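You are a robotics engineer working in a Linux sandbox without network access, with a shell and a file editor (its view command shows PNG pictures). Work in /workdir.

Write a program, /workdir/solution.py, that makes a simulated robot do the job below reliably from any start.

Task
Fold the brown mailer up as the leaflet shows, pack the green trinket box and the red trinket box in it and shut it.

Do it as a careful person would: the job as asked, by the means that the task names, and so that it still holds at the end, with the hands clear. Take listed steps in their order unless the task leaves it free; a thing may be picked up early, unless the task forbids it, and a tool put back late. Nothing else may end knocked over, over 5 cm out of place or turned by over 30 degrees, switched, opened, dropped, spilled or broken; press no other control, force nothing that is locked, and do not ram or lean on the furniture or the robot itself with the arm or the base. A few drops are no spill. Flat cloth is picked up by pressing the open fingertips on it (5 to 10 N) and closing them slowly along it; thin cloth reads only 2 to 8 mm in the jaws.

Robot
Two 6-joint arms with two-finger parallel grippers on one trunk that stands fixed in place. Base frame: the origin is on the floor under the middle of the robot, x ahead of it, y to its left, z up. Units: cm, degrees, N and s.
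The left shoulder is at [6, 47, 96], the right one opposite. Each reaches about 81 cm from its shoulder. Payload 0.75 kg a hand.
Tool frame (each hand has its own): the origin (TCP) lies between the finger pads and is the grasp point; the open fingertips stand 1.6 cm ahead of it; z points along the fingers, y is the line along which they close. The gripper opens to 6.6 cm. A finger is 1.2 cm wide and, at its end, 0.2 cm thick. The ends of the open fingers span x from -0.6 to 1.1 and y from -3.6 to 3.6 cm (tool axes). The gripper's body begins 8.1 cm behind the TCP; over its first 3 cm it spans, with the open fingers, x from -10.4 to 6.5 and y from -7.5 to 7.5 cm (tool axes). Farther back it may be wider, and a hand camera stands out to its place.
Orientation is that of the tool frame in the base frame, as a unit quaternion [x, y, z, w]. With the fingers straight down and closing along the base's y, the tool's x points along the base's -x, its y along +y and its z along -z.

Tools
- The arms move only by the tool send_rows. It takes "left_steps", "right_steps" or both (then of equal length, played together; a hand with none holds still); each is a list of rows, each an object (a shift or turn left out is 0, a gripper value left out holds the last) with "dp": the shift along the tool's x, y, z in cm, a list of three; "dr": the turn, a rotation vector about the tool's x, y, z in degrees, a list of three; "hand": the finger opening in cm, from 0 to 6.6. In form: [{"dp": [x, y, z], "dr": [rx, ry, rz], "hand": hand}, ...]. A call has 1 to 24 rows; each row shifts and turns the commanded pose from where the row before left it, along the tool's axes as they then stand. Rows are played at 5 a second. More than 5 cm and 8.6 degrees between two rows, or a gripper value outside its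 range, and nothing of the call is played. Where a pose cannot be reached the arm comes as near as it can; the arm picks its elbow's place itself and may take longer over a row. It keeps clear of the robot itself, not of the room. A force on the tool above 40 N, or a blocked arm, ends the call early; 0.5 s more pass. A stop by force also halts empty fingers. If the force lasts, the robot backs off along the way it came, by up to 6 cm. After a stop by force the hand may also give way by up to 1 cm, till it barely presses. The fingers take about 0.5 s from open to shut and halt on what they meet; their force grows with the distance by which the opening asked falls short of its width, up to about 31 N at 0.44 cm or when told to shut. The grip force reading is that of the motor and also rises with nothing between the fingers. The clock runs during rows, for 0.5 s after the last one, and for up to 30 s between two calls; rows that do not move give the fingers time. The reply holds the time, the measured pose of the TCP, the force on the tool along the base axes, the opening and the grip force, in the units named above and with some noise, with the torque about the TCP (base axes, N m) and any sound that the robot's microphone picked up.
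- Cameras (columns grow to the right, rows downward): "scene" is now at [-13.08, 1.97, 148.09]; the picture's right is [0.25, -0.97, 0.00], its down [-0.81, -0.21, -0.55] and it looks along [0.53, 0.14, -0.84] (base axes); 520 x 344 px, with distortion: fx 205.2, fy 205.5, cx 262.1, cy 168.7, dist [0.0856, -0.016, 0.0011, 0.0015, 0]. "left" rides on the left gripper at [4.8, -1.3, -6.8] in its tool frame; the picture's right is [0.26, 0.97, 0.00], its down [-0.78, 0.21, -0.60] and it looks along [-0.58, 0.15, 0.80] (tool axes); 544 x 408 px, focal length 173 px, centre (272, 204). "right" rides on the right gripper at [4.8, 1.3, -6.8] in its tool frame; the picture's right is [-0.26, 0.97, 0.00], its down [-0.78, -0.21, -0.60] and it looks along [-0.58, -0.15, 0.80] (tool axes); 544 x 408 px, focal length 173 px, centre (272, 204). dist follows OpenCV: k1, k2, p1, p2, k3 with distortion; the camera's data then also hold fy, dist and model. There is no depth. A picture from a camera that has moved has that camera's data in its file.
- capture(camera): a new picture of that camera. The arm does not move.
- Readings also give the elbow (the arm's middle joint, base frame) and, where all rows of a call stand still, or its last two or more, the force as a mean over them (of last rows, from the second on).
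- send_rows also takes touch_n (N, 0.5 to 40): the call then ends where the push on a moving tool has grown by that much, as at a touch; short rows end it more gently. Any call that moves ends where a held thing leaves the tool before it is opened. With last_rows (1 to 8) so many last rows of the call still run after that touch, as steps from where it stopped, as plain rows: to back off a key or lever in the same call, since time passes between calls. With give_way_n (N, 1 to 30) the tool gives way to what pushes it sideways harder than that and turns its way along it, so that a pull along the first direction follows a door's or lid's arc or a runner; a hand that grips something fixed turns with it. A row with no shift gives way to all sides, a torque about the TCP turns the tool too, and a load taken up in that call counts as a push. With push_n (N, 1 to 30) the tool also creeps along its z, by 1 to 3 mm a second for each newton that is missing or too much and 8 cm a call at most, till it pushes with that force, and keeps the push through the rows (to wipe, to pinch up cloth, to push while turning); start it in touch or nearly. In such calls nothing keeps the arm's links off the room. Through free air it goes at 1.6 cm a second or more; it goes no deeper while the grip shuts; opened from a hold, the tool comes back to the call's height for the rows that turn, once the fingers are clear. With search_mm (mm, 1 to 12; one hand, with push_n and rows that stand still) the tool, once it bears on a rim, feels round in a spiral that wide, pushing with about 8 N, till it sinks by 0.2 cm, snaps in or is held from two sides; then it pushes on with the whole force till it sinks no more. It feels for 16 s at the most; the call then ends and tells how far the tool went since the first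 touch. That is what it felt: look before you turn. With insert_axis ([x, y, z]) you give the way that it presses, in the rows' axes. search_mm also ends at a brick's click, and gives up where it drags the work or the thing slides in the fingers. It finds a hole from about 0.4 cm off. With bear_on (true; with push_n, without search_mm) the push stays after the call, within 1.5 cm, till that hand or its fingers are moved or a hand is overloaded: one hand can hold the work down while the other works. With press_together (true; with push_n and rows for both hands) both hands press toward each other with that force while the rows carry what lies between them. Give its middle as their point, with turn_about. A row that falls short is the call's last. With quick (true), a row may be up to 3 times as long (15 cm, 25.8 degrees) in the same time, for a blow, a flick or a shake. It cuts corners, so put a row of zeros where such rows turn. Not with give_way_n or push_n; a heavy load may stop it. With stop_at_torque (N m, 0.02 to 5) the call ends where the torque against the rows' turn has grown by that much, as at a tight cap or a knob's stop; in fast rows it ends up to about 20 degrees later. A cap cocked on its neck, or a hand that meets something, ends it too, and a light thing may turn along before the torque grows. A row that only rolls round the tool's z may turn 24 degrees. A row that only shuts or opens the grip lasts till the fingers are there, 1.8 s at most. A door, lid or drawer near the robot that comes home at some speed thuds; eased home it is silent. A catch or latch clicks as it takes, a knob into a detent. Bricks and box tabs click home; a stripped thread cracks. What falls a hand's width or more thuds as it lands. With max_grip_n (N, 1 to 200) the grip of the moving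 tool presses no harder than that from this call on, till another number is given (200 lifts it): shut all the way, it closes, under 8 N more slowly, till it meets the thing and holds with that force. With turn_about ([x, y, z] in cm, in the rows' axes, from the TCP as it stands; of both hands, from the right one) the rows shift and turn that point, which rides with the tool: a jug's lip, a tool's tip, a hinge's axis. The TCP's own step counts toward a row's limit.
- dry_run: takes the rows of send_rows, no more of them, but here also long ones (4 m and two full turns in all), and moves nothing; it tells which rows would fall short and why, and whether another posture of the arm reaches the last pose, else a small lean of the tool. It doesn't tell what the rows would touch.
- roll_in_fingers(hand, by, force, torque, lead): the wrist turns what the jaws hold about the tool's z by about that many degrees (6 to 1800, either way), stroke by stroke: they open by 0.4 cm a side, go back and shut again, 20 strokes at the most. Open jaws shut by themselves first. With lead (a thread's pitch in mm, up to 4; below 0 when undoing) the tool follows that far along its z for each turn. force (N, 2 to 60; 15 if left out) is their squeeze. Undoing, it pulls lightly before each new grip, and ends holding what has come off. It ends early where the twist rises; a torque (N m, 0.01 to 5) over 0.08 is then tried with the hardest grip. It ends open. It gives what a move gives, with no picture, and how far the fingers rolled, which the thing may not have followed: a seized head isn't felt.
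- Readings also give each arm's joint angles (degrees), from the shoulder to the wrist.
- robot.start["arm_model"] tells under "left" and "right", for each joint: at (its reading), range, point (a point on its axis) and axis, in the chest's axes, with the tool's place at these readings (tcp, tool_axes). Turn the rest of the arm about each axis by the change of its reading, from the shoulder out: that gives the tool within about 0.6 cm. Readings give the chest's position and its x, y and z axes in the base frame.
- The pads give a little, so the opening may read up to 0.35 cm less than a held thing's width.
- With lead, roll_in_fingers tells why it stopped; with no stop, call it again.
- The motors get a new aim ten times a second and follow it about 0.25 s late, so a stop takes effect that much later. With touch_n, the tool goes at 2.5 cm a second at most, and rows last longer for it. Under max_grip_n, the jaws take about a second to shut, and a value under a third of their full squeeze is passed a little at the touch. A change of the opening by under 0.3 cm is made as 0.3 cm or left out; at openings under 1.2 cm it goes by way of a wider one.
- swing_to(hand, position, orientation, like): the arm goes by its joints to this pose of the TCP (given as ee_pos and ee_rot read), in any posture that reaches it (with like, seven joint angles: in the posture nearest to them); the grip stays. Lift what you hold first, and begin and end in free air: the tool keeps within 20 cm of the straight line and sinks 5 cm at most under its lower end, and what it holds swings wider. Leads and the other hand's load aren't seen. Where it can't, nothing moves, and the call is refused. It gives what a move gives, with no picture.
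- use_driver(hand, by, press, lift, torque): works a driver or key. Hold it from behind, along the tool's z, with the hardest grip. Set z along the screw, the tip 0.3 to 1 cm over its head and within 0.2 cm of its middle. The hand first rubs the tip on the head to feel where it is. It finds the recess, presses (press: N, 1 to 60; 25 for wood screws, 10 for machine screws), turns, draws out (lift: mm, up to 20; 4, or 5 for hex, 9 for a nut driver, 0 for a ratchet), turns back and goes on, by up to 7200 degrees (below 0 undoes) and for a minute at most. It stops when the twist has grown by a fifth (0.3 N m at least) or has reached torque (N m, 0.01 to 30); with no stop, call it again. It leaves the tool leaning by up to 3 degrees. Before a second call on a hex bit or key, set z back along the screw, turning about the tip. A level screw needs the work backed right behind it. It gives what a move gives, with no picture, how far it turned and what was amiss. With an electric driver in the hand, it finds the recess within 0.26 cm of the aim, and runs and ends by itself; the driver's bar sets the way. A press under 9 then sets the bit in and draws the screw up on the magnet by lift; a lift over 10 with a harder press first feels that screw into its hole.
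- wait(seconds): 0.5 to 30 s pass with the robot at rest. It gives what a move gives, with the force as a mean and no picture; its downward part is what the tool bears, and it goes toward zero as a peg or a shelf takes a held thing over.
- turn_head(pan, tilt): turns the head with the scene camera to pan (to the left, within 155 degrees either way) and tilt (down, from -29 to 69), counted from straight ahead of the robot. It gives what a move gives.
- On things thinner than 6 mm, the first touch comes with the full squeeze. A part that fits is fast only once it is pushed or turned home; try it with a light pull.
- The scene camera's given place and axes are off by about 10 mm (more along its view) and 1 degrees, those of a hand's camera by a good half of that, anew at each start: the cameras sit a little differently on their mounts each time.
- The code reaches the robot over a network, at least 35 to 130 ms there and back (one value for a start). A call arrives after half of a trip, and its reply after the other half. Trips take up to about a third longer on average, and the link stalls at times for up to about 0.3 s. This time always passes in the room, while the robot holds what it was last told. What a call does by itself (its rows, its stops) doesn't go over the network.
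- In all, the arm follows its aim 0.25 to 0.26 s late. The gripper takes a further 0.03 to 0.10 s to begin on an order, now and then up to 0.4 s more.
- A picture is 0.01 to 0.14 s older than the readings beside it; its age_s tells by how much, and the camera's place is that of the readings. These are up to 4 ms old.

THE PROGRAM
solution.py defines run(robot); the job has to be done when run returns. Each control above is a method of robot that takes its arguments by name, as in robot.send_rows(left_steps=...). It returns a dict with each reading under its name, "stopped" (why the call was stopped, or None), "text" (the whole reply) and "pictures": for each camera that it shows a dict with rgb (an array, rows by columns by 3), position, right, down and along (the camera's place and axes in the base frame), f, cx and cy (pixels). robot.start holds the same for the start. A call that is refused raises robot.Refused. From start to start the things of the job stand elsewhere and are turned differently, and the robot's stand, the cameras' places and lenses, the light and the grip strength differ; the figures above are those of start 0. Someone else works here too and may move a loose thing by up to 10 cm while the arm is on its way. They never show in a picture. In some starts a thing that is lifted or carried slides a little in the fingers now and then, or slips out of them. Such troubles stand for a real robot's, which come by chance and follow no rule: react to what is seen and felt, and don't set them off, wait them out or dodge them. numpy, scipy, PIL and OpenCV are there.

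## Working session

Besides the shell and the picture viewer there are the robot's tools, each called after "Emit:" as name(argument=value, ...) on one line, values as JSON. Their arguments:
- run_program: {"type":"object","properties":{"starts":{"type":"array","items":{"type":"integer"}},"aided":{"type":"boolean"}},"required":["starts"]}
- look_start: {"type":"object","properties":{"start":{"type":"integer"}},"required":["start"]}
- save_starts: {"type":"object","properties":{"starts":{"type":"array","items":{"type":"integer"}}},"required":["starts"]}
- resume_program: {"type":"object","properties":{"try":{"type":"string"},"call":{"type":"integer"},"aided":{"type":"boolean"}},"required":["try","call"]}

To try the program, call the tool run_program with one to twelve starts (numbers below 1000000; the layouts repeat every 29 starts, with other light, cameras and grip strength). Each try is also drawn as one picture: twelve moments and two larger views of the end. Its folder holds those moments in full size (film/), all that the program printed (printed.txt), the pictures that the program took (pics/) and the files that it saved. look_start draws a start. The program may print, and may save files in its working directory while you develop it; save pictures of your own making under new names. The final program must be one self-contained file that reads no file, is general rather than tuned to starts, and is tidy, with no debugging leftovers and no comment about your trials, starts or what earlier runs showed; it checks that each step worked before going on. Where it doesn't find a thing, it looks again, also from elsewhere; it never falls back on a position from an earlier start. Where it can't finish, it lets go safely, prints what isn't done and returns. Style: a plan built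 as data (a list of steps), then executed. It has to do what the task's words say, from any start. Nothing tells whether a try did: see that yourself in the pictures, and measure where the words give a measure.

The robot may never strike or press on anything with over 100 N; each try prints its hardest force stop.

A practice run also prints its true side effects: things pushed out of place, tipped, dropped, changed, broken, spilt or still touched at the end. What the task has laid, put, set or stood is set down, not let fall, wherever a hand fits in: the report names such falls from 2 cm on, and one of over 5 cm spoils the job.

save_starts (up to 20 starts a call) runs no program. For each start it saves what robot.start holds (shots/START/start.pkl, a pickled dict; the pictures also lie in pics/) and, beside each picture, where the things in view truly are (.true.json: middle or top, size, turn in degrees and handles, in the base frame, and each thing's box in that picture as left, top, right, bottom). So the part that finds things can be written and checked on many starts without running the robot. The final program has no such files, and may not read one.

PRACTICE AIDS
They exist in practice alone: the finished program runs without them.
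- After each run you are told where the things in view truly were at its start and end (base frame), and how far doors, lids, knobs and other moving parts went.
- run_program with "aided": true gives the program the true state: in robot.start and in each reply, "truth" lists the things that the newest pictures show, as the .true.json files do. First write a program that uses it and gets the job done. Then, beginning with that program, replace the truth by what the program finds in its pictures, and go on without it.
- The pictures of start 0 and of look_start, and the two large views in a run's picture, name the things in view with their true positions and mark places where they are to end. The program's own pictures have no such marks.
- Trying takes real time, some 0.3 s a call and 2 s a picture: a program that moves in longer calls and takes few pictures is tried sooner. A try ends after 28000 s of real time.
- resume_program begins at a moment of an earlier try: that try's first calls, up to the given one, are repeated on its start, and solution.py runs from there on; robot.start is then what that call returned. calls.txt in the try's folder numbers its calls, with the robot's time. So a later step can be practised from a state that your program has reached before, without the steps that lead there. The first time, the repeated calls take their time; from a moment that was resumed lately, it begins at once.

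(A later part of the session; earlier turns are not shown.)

```bash
cd /workdir/v2; wc -c *.py
```

```text
  9273 arm.py
  1375 base.py
  5203 board.py
  5375 calib.py
   735 ed.py
 19270 fold.py
  8416 hold.py
  1627 kin.py
   282 lib.py
  6767 lid.py
  2493 main.py
  5198 model.py
  7353 pack.py
 13645 plan.py
 10016 rec.py
  6481 scene.py
  6307 shift.py
  8690 sight.py
  2921 steps.py
   549 t_chain.py
   909 t_track.py
  6368 track.py
  2215 util.py
  8059 vision.py
139527 total
```

```bash
cd /workdir/v2; cat arm.py
```

```text
TIP = np.array([0.38, 0, 1.51])
STIFF = np.radians([75, 275, 235, 52, 190, 25])
MOST_SAG = np.array([1.0, 2.7, 2.1, 1.3, 1.5, 1.7])
class Trouble(Exception):
    """A step can't go on as planned."""
class NoRoom(Trouble):
    """The hands can't do a step where the mailer lies."""
class NoWay(Trouble):
    """An arm finds no free way."""
class Slipped(Trouble):
    """What the jaws held has left them."""
class Lost(Exception):
    """The mailer can't be made out in the pictures."""
class Moved(Trouble):
    """A thing isn't where it was seen."""
def jacobian(h, q, point=None):
    p, R, ax, pt = chain(h, q); p = p + R @ TIP if point is None else point
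    return np.vstack([np.cross(ax, p - pt).T * math.pi / 180, ax.T])

def wrench(force=None, at=(0, 0, 0), moment=0.0):
    """Force and moment about the point between the fingertips, for a force that acts that far from it."""
    force = np.zeros(3) if force is None else np.asarray(force, float)
    return force if len(force) == 6 else np.r_[force, np.cross(at, force) + moment]

class Arm:
    """One arm. Its poses are true poses of the point between the fingertips."""
    def __init__(s, h):
        s.h = h; s.zero = np.zeros(6); s.base = np.zeros(3); s.tip = TIP.copy(); s.cam_p = CAM_P[h]; s.cam_R = CAM_R[h]
        s.band = np.array([0.28, 0.7, 0.26, 0.2, 0.18, 0.28]); s.planted = s.gripping = s.unsure = False; s.held = None; s.sag = np.zeros(6); s.side = np.zeros(6); s.load = np.zeros(3)
    def read(s, rep):
        s.raw = np.array(rep[s.h + '_ee_pos'], float), Rot.from_quat(rep[s.h + '_ee_rot']).as_matrix()
        j = joints(rep, s.h); p, R = chain(s.h, j)[:2]; J = jacobian(s.h, j, p)[:3]
        s.q = j + J.T @ np.linalg.solve(J @ J.T + 0.05 * np.eye(3), s.raw[0] - p); s.raw = s.raw[0], chain(s.h, s.q)[1]
        s.opening = rep[s.h + '_opening']; s.force = np.array(rep[s.h + '_ft_force'], float); s.squeeze = rep[s.h + '_grip_force']
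    def pose(s, q=None):
        p, R = chain(s.h, (s.q if q is None else q) + s.zero)[:2]; return p + R @ s.tip + s.base, R
    def solve(s, p, R):
        q = ik(s.h, np.asarray(p) - R @ s.tip - s.base, R); return None if q is None else q - s.zero
    def camera(s, q=None):
        p, R = s.pose(q); return p + R @ (s.cam_p - TIP), R @ s.cam_R
    def give(s, q, load):
        return jacobian(s.h, q).T @ (load * np.repeat([180 / math.pi, 1], 3)) / 100 / STIFF
    def aims(s, path, loads):
        """Joint commands that make up for sag and friction and press with the given loads."""
        out, side, last = [], s.side.copy(), s.q
        for q, load in zip(path, loads):
            side = np.clip(side + (q - last) / 0.08, -1, 1) * (not s.planted); last, s.load = q, wrench(load)
            out.append(q + s.give(q, s.load) + s.sag + s.band * side)
        s.side, s.goal = side, last
        return out

class Rig:
    """The robot, seen as two calibrated arms."""
    def __init__(s, robot):
        s.robot = robot; s.clicks = 0; s.head = None; s.left, s.right = s.arms = Arm('left'), Arm('right'); s.take(robot.start)
        for a in s.arms: s.sync(a)
    def other(s, a): return s.arms[a is s.left]
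    def take(s, rep):
        s.clicks += sum(line.count('click') for line in rep.get('text', '').splitlines() if 'heard' in line)
        if 'left_ee_pos' in rep:
            for a in s.arms: a.read(rep)
        record(s, rep)
        return rep
    def sync(s, a):
        a.cmd, a.goal, a.side, a.load = a.raw, a.q.copy(), np.zeros(6), np.zeros(3)
    def swing(s, a, q):
        p, R = chain(a.h, q)[:2]
        s.take(s.robot.swing_to(hand=a.h, position=p.tolist(), orientation=Rot.from_matrix(R).as_quat().tolist(), like=[q[0], q[1], 0, *q[2:]]))
        s.sync(a); a.cmd, a.goal, a.unsure = (p, R), np.array(q, float), False
    def make_sure(s, a):
        """After a row that fell short the commanded pose is known only roughly; a small swing sets it anew."""
        if a.unsure:
            with contextlib.suppress(s.robot.Refused): s.swing(a, a.q + a.sag - [0, 0.5, 0, 0, 0, 0]); a.goal = a.q.copy()
    def script(s, aims):
        """The rows of one call toward the first of these aims, each with the number of its aim and the poses that it commands. aims: [{arm: (position, axes, opening)}]."""
        script = []
        for i, aim in enumerate(aims):
            gaps = {a: (p - a.cmd[0], rv(R @ a.cmd[1].T)) for a, (p, R, _) in aim.items()}
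            parts = math.ceil(max(max(np.linalg.norm(d) / 4.9, np.linalg.norm(w) / 8.4, 0.1) for d, w in gaps.values()))
            if len(script) + parts > 24: break
            for _ in range(parts):
                script.append((i, {}, {}))
                for a, (d, w) in gaps.items():
                    pos, R = a.cmd; a.cmd = script[-1][2][a] = pos + d / parts, rot(w / parts) @ R
                    script[-1][1][a] = row = {'dp': (R.T @ d / parts).tolist(), 'dr': (R.T @ w / parts).tolist()}
                    if aim[a][2] is not None: row['hand'] = float(np.clip(aim[a][2], 0, 6.6))
            for a in aim: a.cmd = aim[a][:2]
        return script
    def play(s, plans, **options):
        """plans: {arm: [(joints, opening or None, load)]}, one entry for each row. A flap that leaves a hand which only pushes it doesn't end them."""
        aims = [{} for _ in range(max(map(len, plans.values())))]; patience = 4
        for a, plan in plans.items():
            joints, openings, loads = zip(*plan, *[(plan[-1][0], None, plan[-1][2])] * (len(aims) - len(plan)))
            for aim, q, opening in zip(aims, a.aims(joints, loads), openings): aim[a] = *chain(a.h, q)[:2], opening
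        while aims:
            resting = {a: (*a.cmd, None) for a in s.arms}; script = s.script(aims)
            rep = s.take(s.robot.send_rows(**{a.h + '_steps': [rows[a] for _, rows, _ in script] for a in aims[0]}, **options))
            stop = rep['stopped'] or ''; short = ' '.join(text for name, text in rep.items() if 'out of reach' in name); slipped = 'held thing left' in stop
            row = re.search(r'row (\d+)', stop or short); reached, _, poses = script[min(int(row[1]) if row else 24, len(script)) - 1]
            if stop or short: log('STOP', stop[:80], [v for k, v in rep.items() if 'out of reach' in k])
            if slipped and patience and not any(a.gripping and a.h + ' hand' in stop for a in s.arms):
                aims = [{**resting, **aim} for aim in aims[reached:]]; patience -= 1
                for a in s.arms: a.cmd = a.raw
            elif stop:
                for a in s.arms: s.sync(a)
                raise (Slipped if slipped else Trouble)(stop)
            elif short:
                for a, pose in poses.items(): s.sync(a); a.cmd, a.unsure = pose, True
                raise Trouble('a pose is out of reach')
            else: aims = aims[reached + 1:]
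    def rows(s, a, marks, speed=3.5, turn=6.0, straight=True):
        """Rows through the marks (position, axes[, opening[, load]]), straight or by the joints."""
        out, q0, load0 = [], a.goal, wrench(a.load)
        for mark in marks:
            p, R, opening, load = (*mark, None, None)[:4]; load = wrench(load)
            q1 = a.solve(p, R); p0, R0 = a.pose(q0); w = rv(R @ R0.T)
            if q1 is None: raise Trouble('a pose is out of reach')
            if straight:
                n = max(1, math.ceil(max(np.linalg.norm(p - p0) / speed, np.linalg.norm(w) / turn, np.linalg.norm((load - load0)[:3]) / 4) - 1e-6))
                path = [a.solve(p0 + (p - p0) * t, rot(w * t) @ R0) for t in np.arange(1, n + 1) / n]
                if any(q is None for q in path): raise Trouble('a path is out of reach')
            else:
                path = s.blend(a, q0, q1, speed, turn); n = len(path)
            out += [(q, opening if i == 0 else None, load0 + (load - load0) * (i + 1) / n) for i, q in enumerate(path)]
            q0, load0 = q1, load
        return out
    def blend(s, a, q0, q1, speed=3.5, turn=6.0):
        poses = [a.pose(q0 + (q1 - q0) * t) for t in np.linspace(0, 1, 9)]
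        n = max(1, math.ceil(8 * max(max(np.linalg.norm(u[0] - v[0]) / speed, np.linalg.norm(rv(u[1].T @ v[1])) / turn) for u, v in zip(poses, poses[1:]))))
        return [q0 + (q1 - q0) * (i + 1) / n for i in range(n)]
    def move(s, a, marks, speed=3.5, turn=6.0, straight=True, **options):
        a.planted = False
        s.play({a: s.rows(a, marks, speed, turn, straight)}, **options)
    def settle(s, a, tol=0.1, tries=4):
        """In free air: bring the tool to its goal, and learn how the arm sags here."""
        for _ in range(tries):
            miss = a.goal - a.q; off = jacobian(a.h, a.q) @ miss
            if np.linalg.norm(off[:3]) < tol and np.linalg.norm(off[3:]) < 1.0: return
            a.sag = np.clip(a.sag + 0.7 * miss, -MOST_SAG, MOST_SAG); s.play({a: [(a.goal, None, np.zeros(3))]})
    def press(s, a, load, opening=None, **options):
        """Bear with this load on what the fingers touch now."""
        a.goal, a.planted = a.q.copy(), True
        s.play({a: s.rows(a, [(*a.pose(), opening, load)])}, **options)
    def grip(s, a, opening, **options):
        s.play({a: [(a.goal, opening, a.load), (a.goal, None, a.load)]}, **options)
    def picture(s, name): return s.take(s.robot.capture(camera=name))['pictures'][name]
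```

```bash
cd /workdir/v2; cat lid.py; cat steps.py; cat main.py
```

```text
def wing_options(rig, m, wing):
    shapes = [m.copy(**{wing: t}) for t in angles_to(m[wing], 172, 18)]
    turns = [(lean / 100, lambda R, shape, lean=lean: rot(lean * ramp(shape[wing], 0, 170) * np.cross(shape.axes(wing)[:, 2], UP)) @ R) for lean in (18, 32)]
    return round_options(rig, m, wing, (hand_of(wing) * 10.6, 18.9), shapes, turns, (0, 14, 28, 42))
def lid_holds(a, m, cloud, spots):
    """The jaws reach over the tuck flap, take the upright lid and press it down."""
    def make(x, R):
        p = m.at('L', x, 20.6)
        return [Mark(p - 7.5 * R[:, 2], R, 2.6, m, alone=True), Mark(p, R, 2.6, m, ('L', 'T'), alone=True), Mark(p, R, 0.3, cloud, ('L', 'T'))]
    for (cost, x), side, flip in itertools.product(spots, (0, 15, -15, 28, -28, 40, -40), (1, -1)):
        yield option(cost + (side / 40) ** 2, a, make, x, m.axes('L') @ rot([0, 0, side]) @ frame([0, -1, 0], y=[0, 0, flip]))
def plan_wing(rig, w, wing):
    spots = [(0.08 * x, -hand_of(wing) * x) for x in (0, 2, 4)]
    return choose_pair(rig, w, wing_options(rig, w.m, wing), lambda a, stroke: lid_holds(a, w.m, joined([k.m for k in stroke.marks]), spots))
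def fold_wing(rig, w, stroke, wing): push_round(rig, w, stroke, wing, lambda m: wing_options(rig, m, wing), 12)

TUCK_BEND = (0, 0), (5, 11), (8, 24), (8, 39), (8, 54), (8, 69), (8, 82), (6, 62), (3, 42)
def plan_tuck(rig, w):
    """The jaws take the tuck flap of the upright lid and bend it forward."""
    m = w.m; shapes = [m.copy(L=max(lid, m['L']), T=max(flap, m['T'])) for lid, flap in TUCK_BEND]
    def make(x, side, flip):
        marks = []
        for i, shape in enumerate(shapes):
            R = shape.axes('T') @ rot([0, 0, side]) @ frame([0, -1, 0], y=[0, 0, flip]); p, crease = shape.at('T', x, 23.9), shape.at('T', x, 21.91)
            rest = m if i < 7 else m.copy(T=38); lid, flap = (moment(n, shape[n], rest[n]) for n in 'LT')
            _, y, z = (crease - shape.at('L', x, 10.94)) @ m.R; down = 8 * ramp(shape['L'], 60, 5); force = m.R @ [0, (flap - lid - down * y) / z, -down]
            marks.append(Mark(p, R, 0.3, shape, ('T',), wrench(force, moment=(flap - np.cross(p - crease, force) @ m.R[:, 0]) * m.R[:, 0])))
        first, last = marks[0], marks[-1]
        return [Mark(first.p - 5 * first.R[:, 2], first.R, 2.6, m), Mark(first.p, first.R, 2.6, m, ('T',)), *marks, Mark(last.p - 5 * last.R[:, 2], last.R, 2.6, last.m)]
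    return choose(w, [option(0.1 * abs(x) + (side / 50) ** 2, a, make, x, side, flip)
                      for a, x, side, flip in itertools.product(rig.arms, (0, 3, -3), (0, 10, -10, 20, -20, 35, -35, 50, -50, 60, -60), (1, -1))])
def fold_tuck(rig, w, stroke):
    a = stroke.arm; begin(rig, w, stroke); take(rig, a, stroke.marks[1]); trace(rig, a, 'grip', True)
    follow(rig, a, gripping(stroke.marks[2:-1]), 0); release(rig, a, 2.6, 5.5)

SPAN = 3.2
BENDING = (8, 46), (12, 56), (14, 68), (15, 80), (15, 92), (15, 103)
LOWERING = (17, 114), (27, 114), (37, 114), (46, 114), (54, 114), (61, 114), (67, 114), (72, 113)
PRESSING = (72, 102, 26, 4.6), (73, 100, 12, 5.6), (75, 98, 0, 6.2), (83, 94, 0, 6.2), (91, 89, 0, 6.2)
def fingertip_mark(shape, panel, y, R, opening, finger, force):
    return Mark(bearing(shape, panel, 0, y, R, opening, finger), R, opening, shape, ('L', 'T', 'F'), wrench(force, R[:, 1] * finger * opening / 2))
def squeezing_mark(shape, attitude):
    """The jaws hold the corner between the lid and its tuck flap, and bear straight down on it."""
    flap, lid = shape.at('T', 0, 21.91 + SPAN, -THICK / 2), shape.at('L', 0, 21.91 - SPAN, -THICK / 2); middle = (flap + lid) / 2
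    tilt = shape.R @ rot([shape['L'] + shape['T'] / 2 - 90, 0, 0]); down = min(6.0, 23 / ((shape.at('L', 0, 10.94) - middle) @ shape.R[:, 1]))
    return Mark(middle - lowest(attitude, 0) * tilt[:, 2], tilt @ attitude, np.linalg.norm(flap - lid) - 0.15, shape, ('L', 'T', 'F'), -down * UP)
def plan_lid(rig, w):
    """The open jaws straddle the tuck flap's crease. The front finger bends the flap under, and the jaws carry it down inside the front wall.
    Then the rear finger presses the lid home."""
    m = w.m; bending = [m] + [m.copy(L=max(lid, m['L'] + lid / 4), T=flap) for lid, flap in BENDING if flap > m['T'] + 4]; lowest_lid = bending[-1]['L'] + 2
    lowering = [m.copy(L=max(lid, lowest_lid), T=flap) for lid, flap in LOWERING]
    def make(side, flip, first):
        attitude = rot([0, side, 0]) @ frame(-UP, y=[0, flip, 0]); tilted = lambda tilt: m.R @ rot([tilt, 0, 0]) @ attitude
        marks = [fingertip_mark(shape, 'T', 21.91 + SPAN, tilted(max(first, shape['L'] - 30)), 4.6, -flip, bending_force(m, shape, 'LT', shape.at('T', 0, 21.91 + SPAN), softness=0.05)) for shape in bending]
        marks += [squeezing_mark(shape, attitude) for shape in lowering]
        marks += [fingertip_mark(m.copy(L=lid, T=flap), 'L', 21.91 - SPAN, tilted(tilt), opening, flip, -4 * UP) for lid, flap, tilt, opening in PRESSING]
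        start, R = marks[0].p + m.axes('T') @ [0, 0, -0.8], marks[0].R
        return [Mark(start - 3 * R[:, 2], R, 4.6, m), Mark(start, R, 4.6, m, ('T',)), *marks]
    return choose(w, [option((side / 40) ** 2 + (first + 15) / 20, a, make, side, flip, first)
                      for a, side, flip, first in itertools.product(rig.arms, (0, 10, -10, 20, -20, 30, -30, 40, -40), (1, -1), (-15, -8))])
def shut_lid(rig, w, stroke):
    a, marks = stroke.arm, stroke.marks; gripped, last = len(marks) - len(LOWERING) - len(PRESSING), marks[-1]; halfway = gripped + 4
    begin(rig, w, stroke); rig.move(a, [marks[1]], speed=1.5); rig.settle(a); follow(rig, a, marks[2:gripped], 1.5, max_grip_n=200); follow(rig, a, marks[gripped:halfway], 1.0)
    w.m = marks[halfway - 1].m; glance(rig, w, L=6, T=12); log('    seen L %.0f T %.0f' % (w.m['L'], w.m['T']))
    if w.m['T'] < 90 and a.squeeze < 1.5: raise Slipped('the tuck flap has left the jaws')
    for k in marks[halfway:-len(PRESSING)]: k.opening -= 0.9 * ramp(w.m['T'], 110, 92)
    follow(rig, a, marks[halfway:], 2.0); rig.move(a, [pushing(last, 3 * last.load)], speed=0.4); trace(rig, a, 'press', True); withdraw(rig, a, 4 * UP)
def plan_press(rig, w):
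    m, shut = w.m, w.m.copy(L=91, T=89)
    def make(R):
        return [Mark(bearing(m, 'L', 0, 19, R) + 3 * UP, R, 0, m), Mark(bearing(shut, 'L', 0, 19, R), R, 0, shut, ('L', 'T'))]
    efforts = [(lean, a, R, reach_cost(a, m.at('L', 0, 19), R)) for a in rig.arms for lean, R in attitudes((0, 14), 90)]
    return choose(w, [option(lean / 20, a, make, R, counted=effort) for lean, a, R, effort in efforts if effort < 3])
def press_lid(rig, w, stroke):
    """The shut fingers press the lid down near its front edge."""
    hold_down(rig, w, stroke, 10); trace(rig, stroke.arm, 'pressed', True); let_go(rig, stroke)

Step = collections.namedtuple('Step', 'what stage plan action subject result done')
def side_steps(side, word, stage):
    flap = side + 'o', side + 't', side + 'i'; shape = lambda *angles, **more: dict(zip(flap, angles), **more)
    return [Step('lift the %s side flap off the table' % word, stage, plan_lift, lift, (flap[2], 82), shape(5, 20, 4), lambda w: not lying(w.m, flap[2]) or rolled_in(w.m, side)),
            Step('raise the %s outer wall' % word, stage, plan_lift, lift, (flap[2], 82), shape(35, 30, 5), lambda w: w.m[flap[0]] > 27),
            Step('roll the %s inner wall over the ears' % word, stage, plan_roll, roll_side, (side,), shape(90, 90, 90, F=89, B=88), lambda w: rolled_in(w.m, side)),
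            Step('press the %s wall home' % word, stage, plan_seat, seat, (side,), shape(90, 90, 90), lambda w: seated(w, side))]
def ear_step(ear, words, **more):
    return Step('fold the %s ear in' % words, 'walls', plan_ear, fold_ear, (ear,), {ear: 90, **more}, lambda w: w.m[ear] > (74 if ear[1] == 'f' else 79) or w.m[ear[0] + 'o'] > 24)
def wing_step(wing, word):
    return Step('fold the %s lid wing' % word, 'box', plan_wing, fold_wing, (wing,), {wing: 89}, lambda w: w.m[wing] > 80 or w.m['L'] > 68)
PLAN = [Step('draw the board aside', None, None, park, (), {}, lambda w: w.parked or w.tries['draw the board aside'] > 2),
        Step('lift the front wall off the table', 'blank', plan_lift, lift, ('F', 162), dict(F=13), lambda w: not lying(w.m, 'F')),
        Step('raise the front wall', 'blank', plan_lift, lift, ('F', 162), dict(F=85, lfe=-36, rfe=-36), lambda w: w.m['F'] > 62),
        Step('lift a back ear as a handle', 'blank', plan_lift, lift, ('lbe', 172), dict(lbe=13), lambda w: not lying(w.m, 'lbe') or w.m['B'] > 15),
        Step('crease that ear', 'blank', plan_lift, lift, ('lbe', 172), dict(lbe=88), lambda w: w.m['lbe'] > 72 or w.m['B'] > 15),
        Step('raise the back wall', 'blank', plan_back, raise_back, (), dict(B=45), lambda w: w.m['B'] > 36 or w.m['rbe'] > 45),
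        ear_step('rbe', 'right back', B=35), ear_step('rfe', 'right front', F=85), ear_step('lfe', 'left front', F=85),
        *side_steps('r', 'right', 'walls'), ear_step('lbe', 'left back'), *side_steps('l', 'left', 'box'),
        *[Step('pack the %s trinket box' % which, 'box', None, pack, (), {}, lambda w, n=n: len(w.packed) >= n) for n, which in ((1, 'first'), (2, 'second'))],
        wing_step('lw', 'left'), wing_step('rw', 'right'),
        Step('fold the tuck flap', 'box', plan_tuck, fold_tuck, (), dict(T=36), lambda w: w.m['T'] > 22 or w.m['L'] > 68),
        Step('tuck the lid in', 'box', plan_lid, shut_lid, (), dict(L=90, T=89), lambda w: w.m['L'] > 68),
        Step('press the lid shut', 'box', plan_press, press_lid, (), dict(L=91, T=89), lambda w: w.m['L'] > 82),
        Step('put the board back', 'box', None, put_back, (), {}, lambda w: w.board_home and board_is_back(w))]

def recover(rig, w):
    """Stop pushing, let go of the mailer and draw the hands back from it."""
    near = [a for a in rig.arms if np.linalg.norm(cloud_of(w.m)[0] - a.pose()[0], axis=1).min() < 7 or w.room(Posture(a, a.q, a.opening)) < 1.0]
    for a in rig.arms: a.gripping, a.held = False, None
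    with contextlib.suppress(Trouble):
        if near: rig.play({a: [(a.q, min(6.6, a.opening + 1.5) if a.opening > 0.1 else None, np.zeros(3))] * 3 for a in near}, max_grip_n=200)
    for a in near:
        with contextlib.suppress(Trouble): withdraw(rig, a, -6 * a.pose()[1][:, 2])
def attempt(rig, w, step, ahead, settled):
    """One go at a step, or at sliding the mailer to where the steps ahead can be done. Returns whether the step itself was tried."""
    if not settled:
        path = better_place(rig, w, ahead)
        if path:
            slide(rig, w, path); return False
    stroke = step.plan(rig, w, *step.subject) if step.plan else None
    if stroke: describe(w, stroke)
    heard = rig.clicks
    try: step.action(rig, w, stroke, *step.subject)
    finally: w.clicks[step.subject[0] if step.subject else None] += rig.clicks - heard
    w.m = w.m.copy(**step.result)
    return True
def execute(rig, w, plan):
    while True:
        todo = [step for step in plan if not step.done(w)]
        if not todo: return
        step = todo[0]; checkpoint(rig, w); log('##', step.what, BASE[0] + len(LOG) - 1); before = w.m; settled = w.stage == step.stage; w.tries[step.what] += settled or 0.4
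        if w.tries[step.what] > 9: raise Trouble('could not ' + step.what)
        try:
            if attempt(rig, w, step, [later for later in todo if later.stage == step.stage], settled): w.stage = step.stage
        except NoRoom as trouble:
            log('  NOROOM', trouble); w.stage = None; recover(rig, w)
        except Trouble as trouble:
            log('  TROUBLE', trouble); recover(rig, w)
        look(rig, w, {name: (before[name], angle) for name, angle in step.result.items()})
        w.failed, w.tried = [] if step.done(w) else w.failed + w.tried, []
        if stop_here(step, w): checkpoint(rig, w); return
def run(robot):
    resumed(robot); rig, w = Rig(robot), World(Mailer([40, 10, TABLE_Z + THICK / 2], np.eye(3)))
    try:
        if not restore(rig, w): survey(rig, w); look(rig, w, {})
        execute(rig, w, PLAN)
    except (Trouble, Lost) as trouble: log('GIVE UP', trouble)
    except Exception: log(traceback.format_exc())
    finally: save_log()
```

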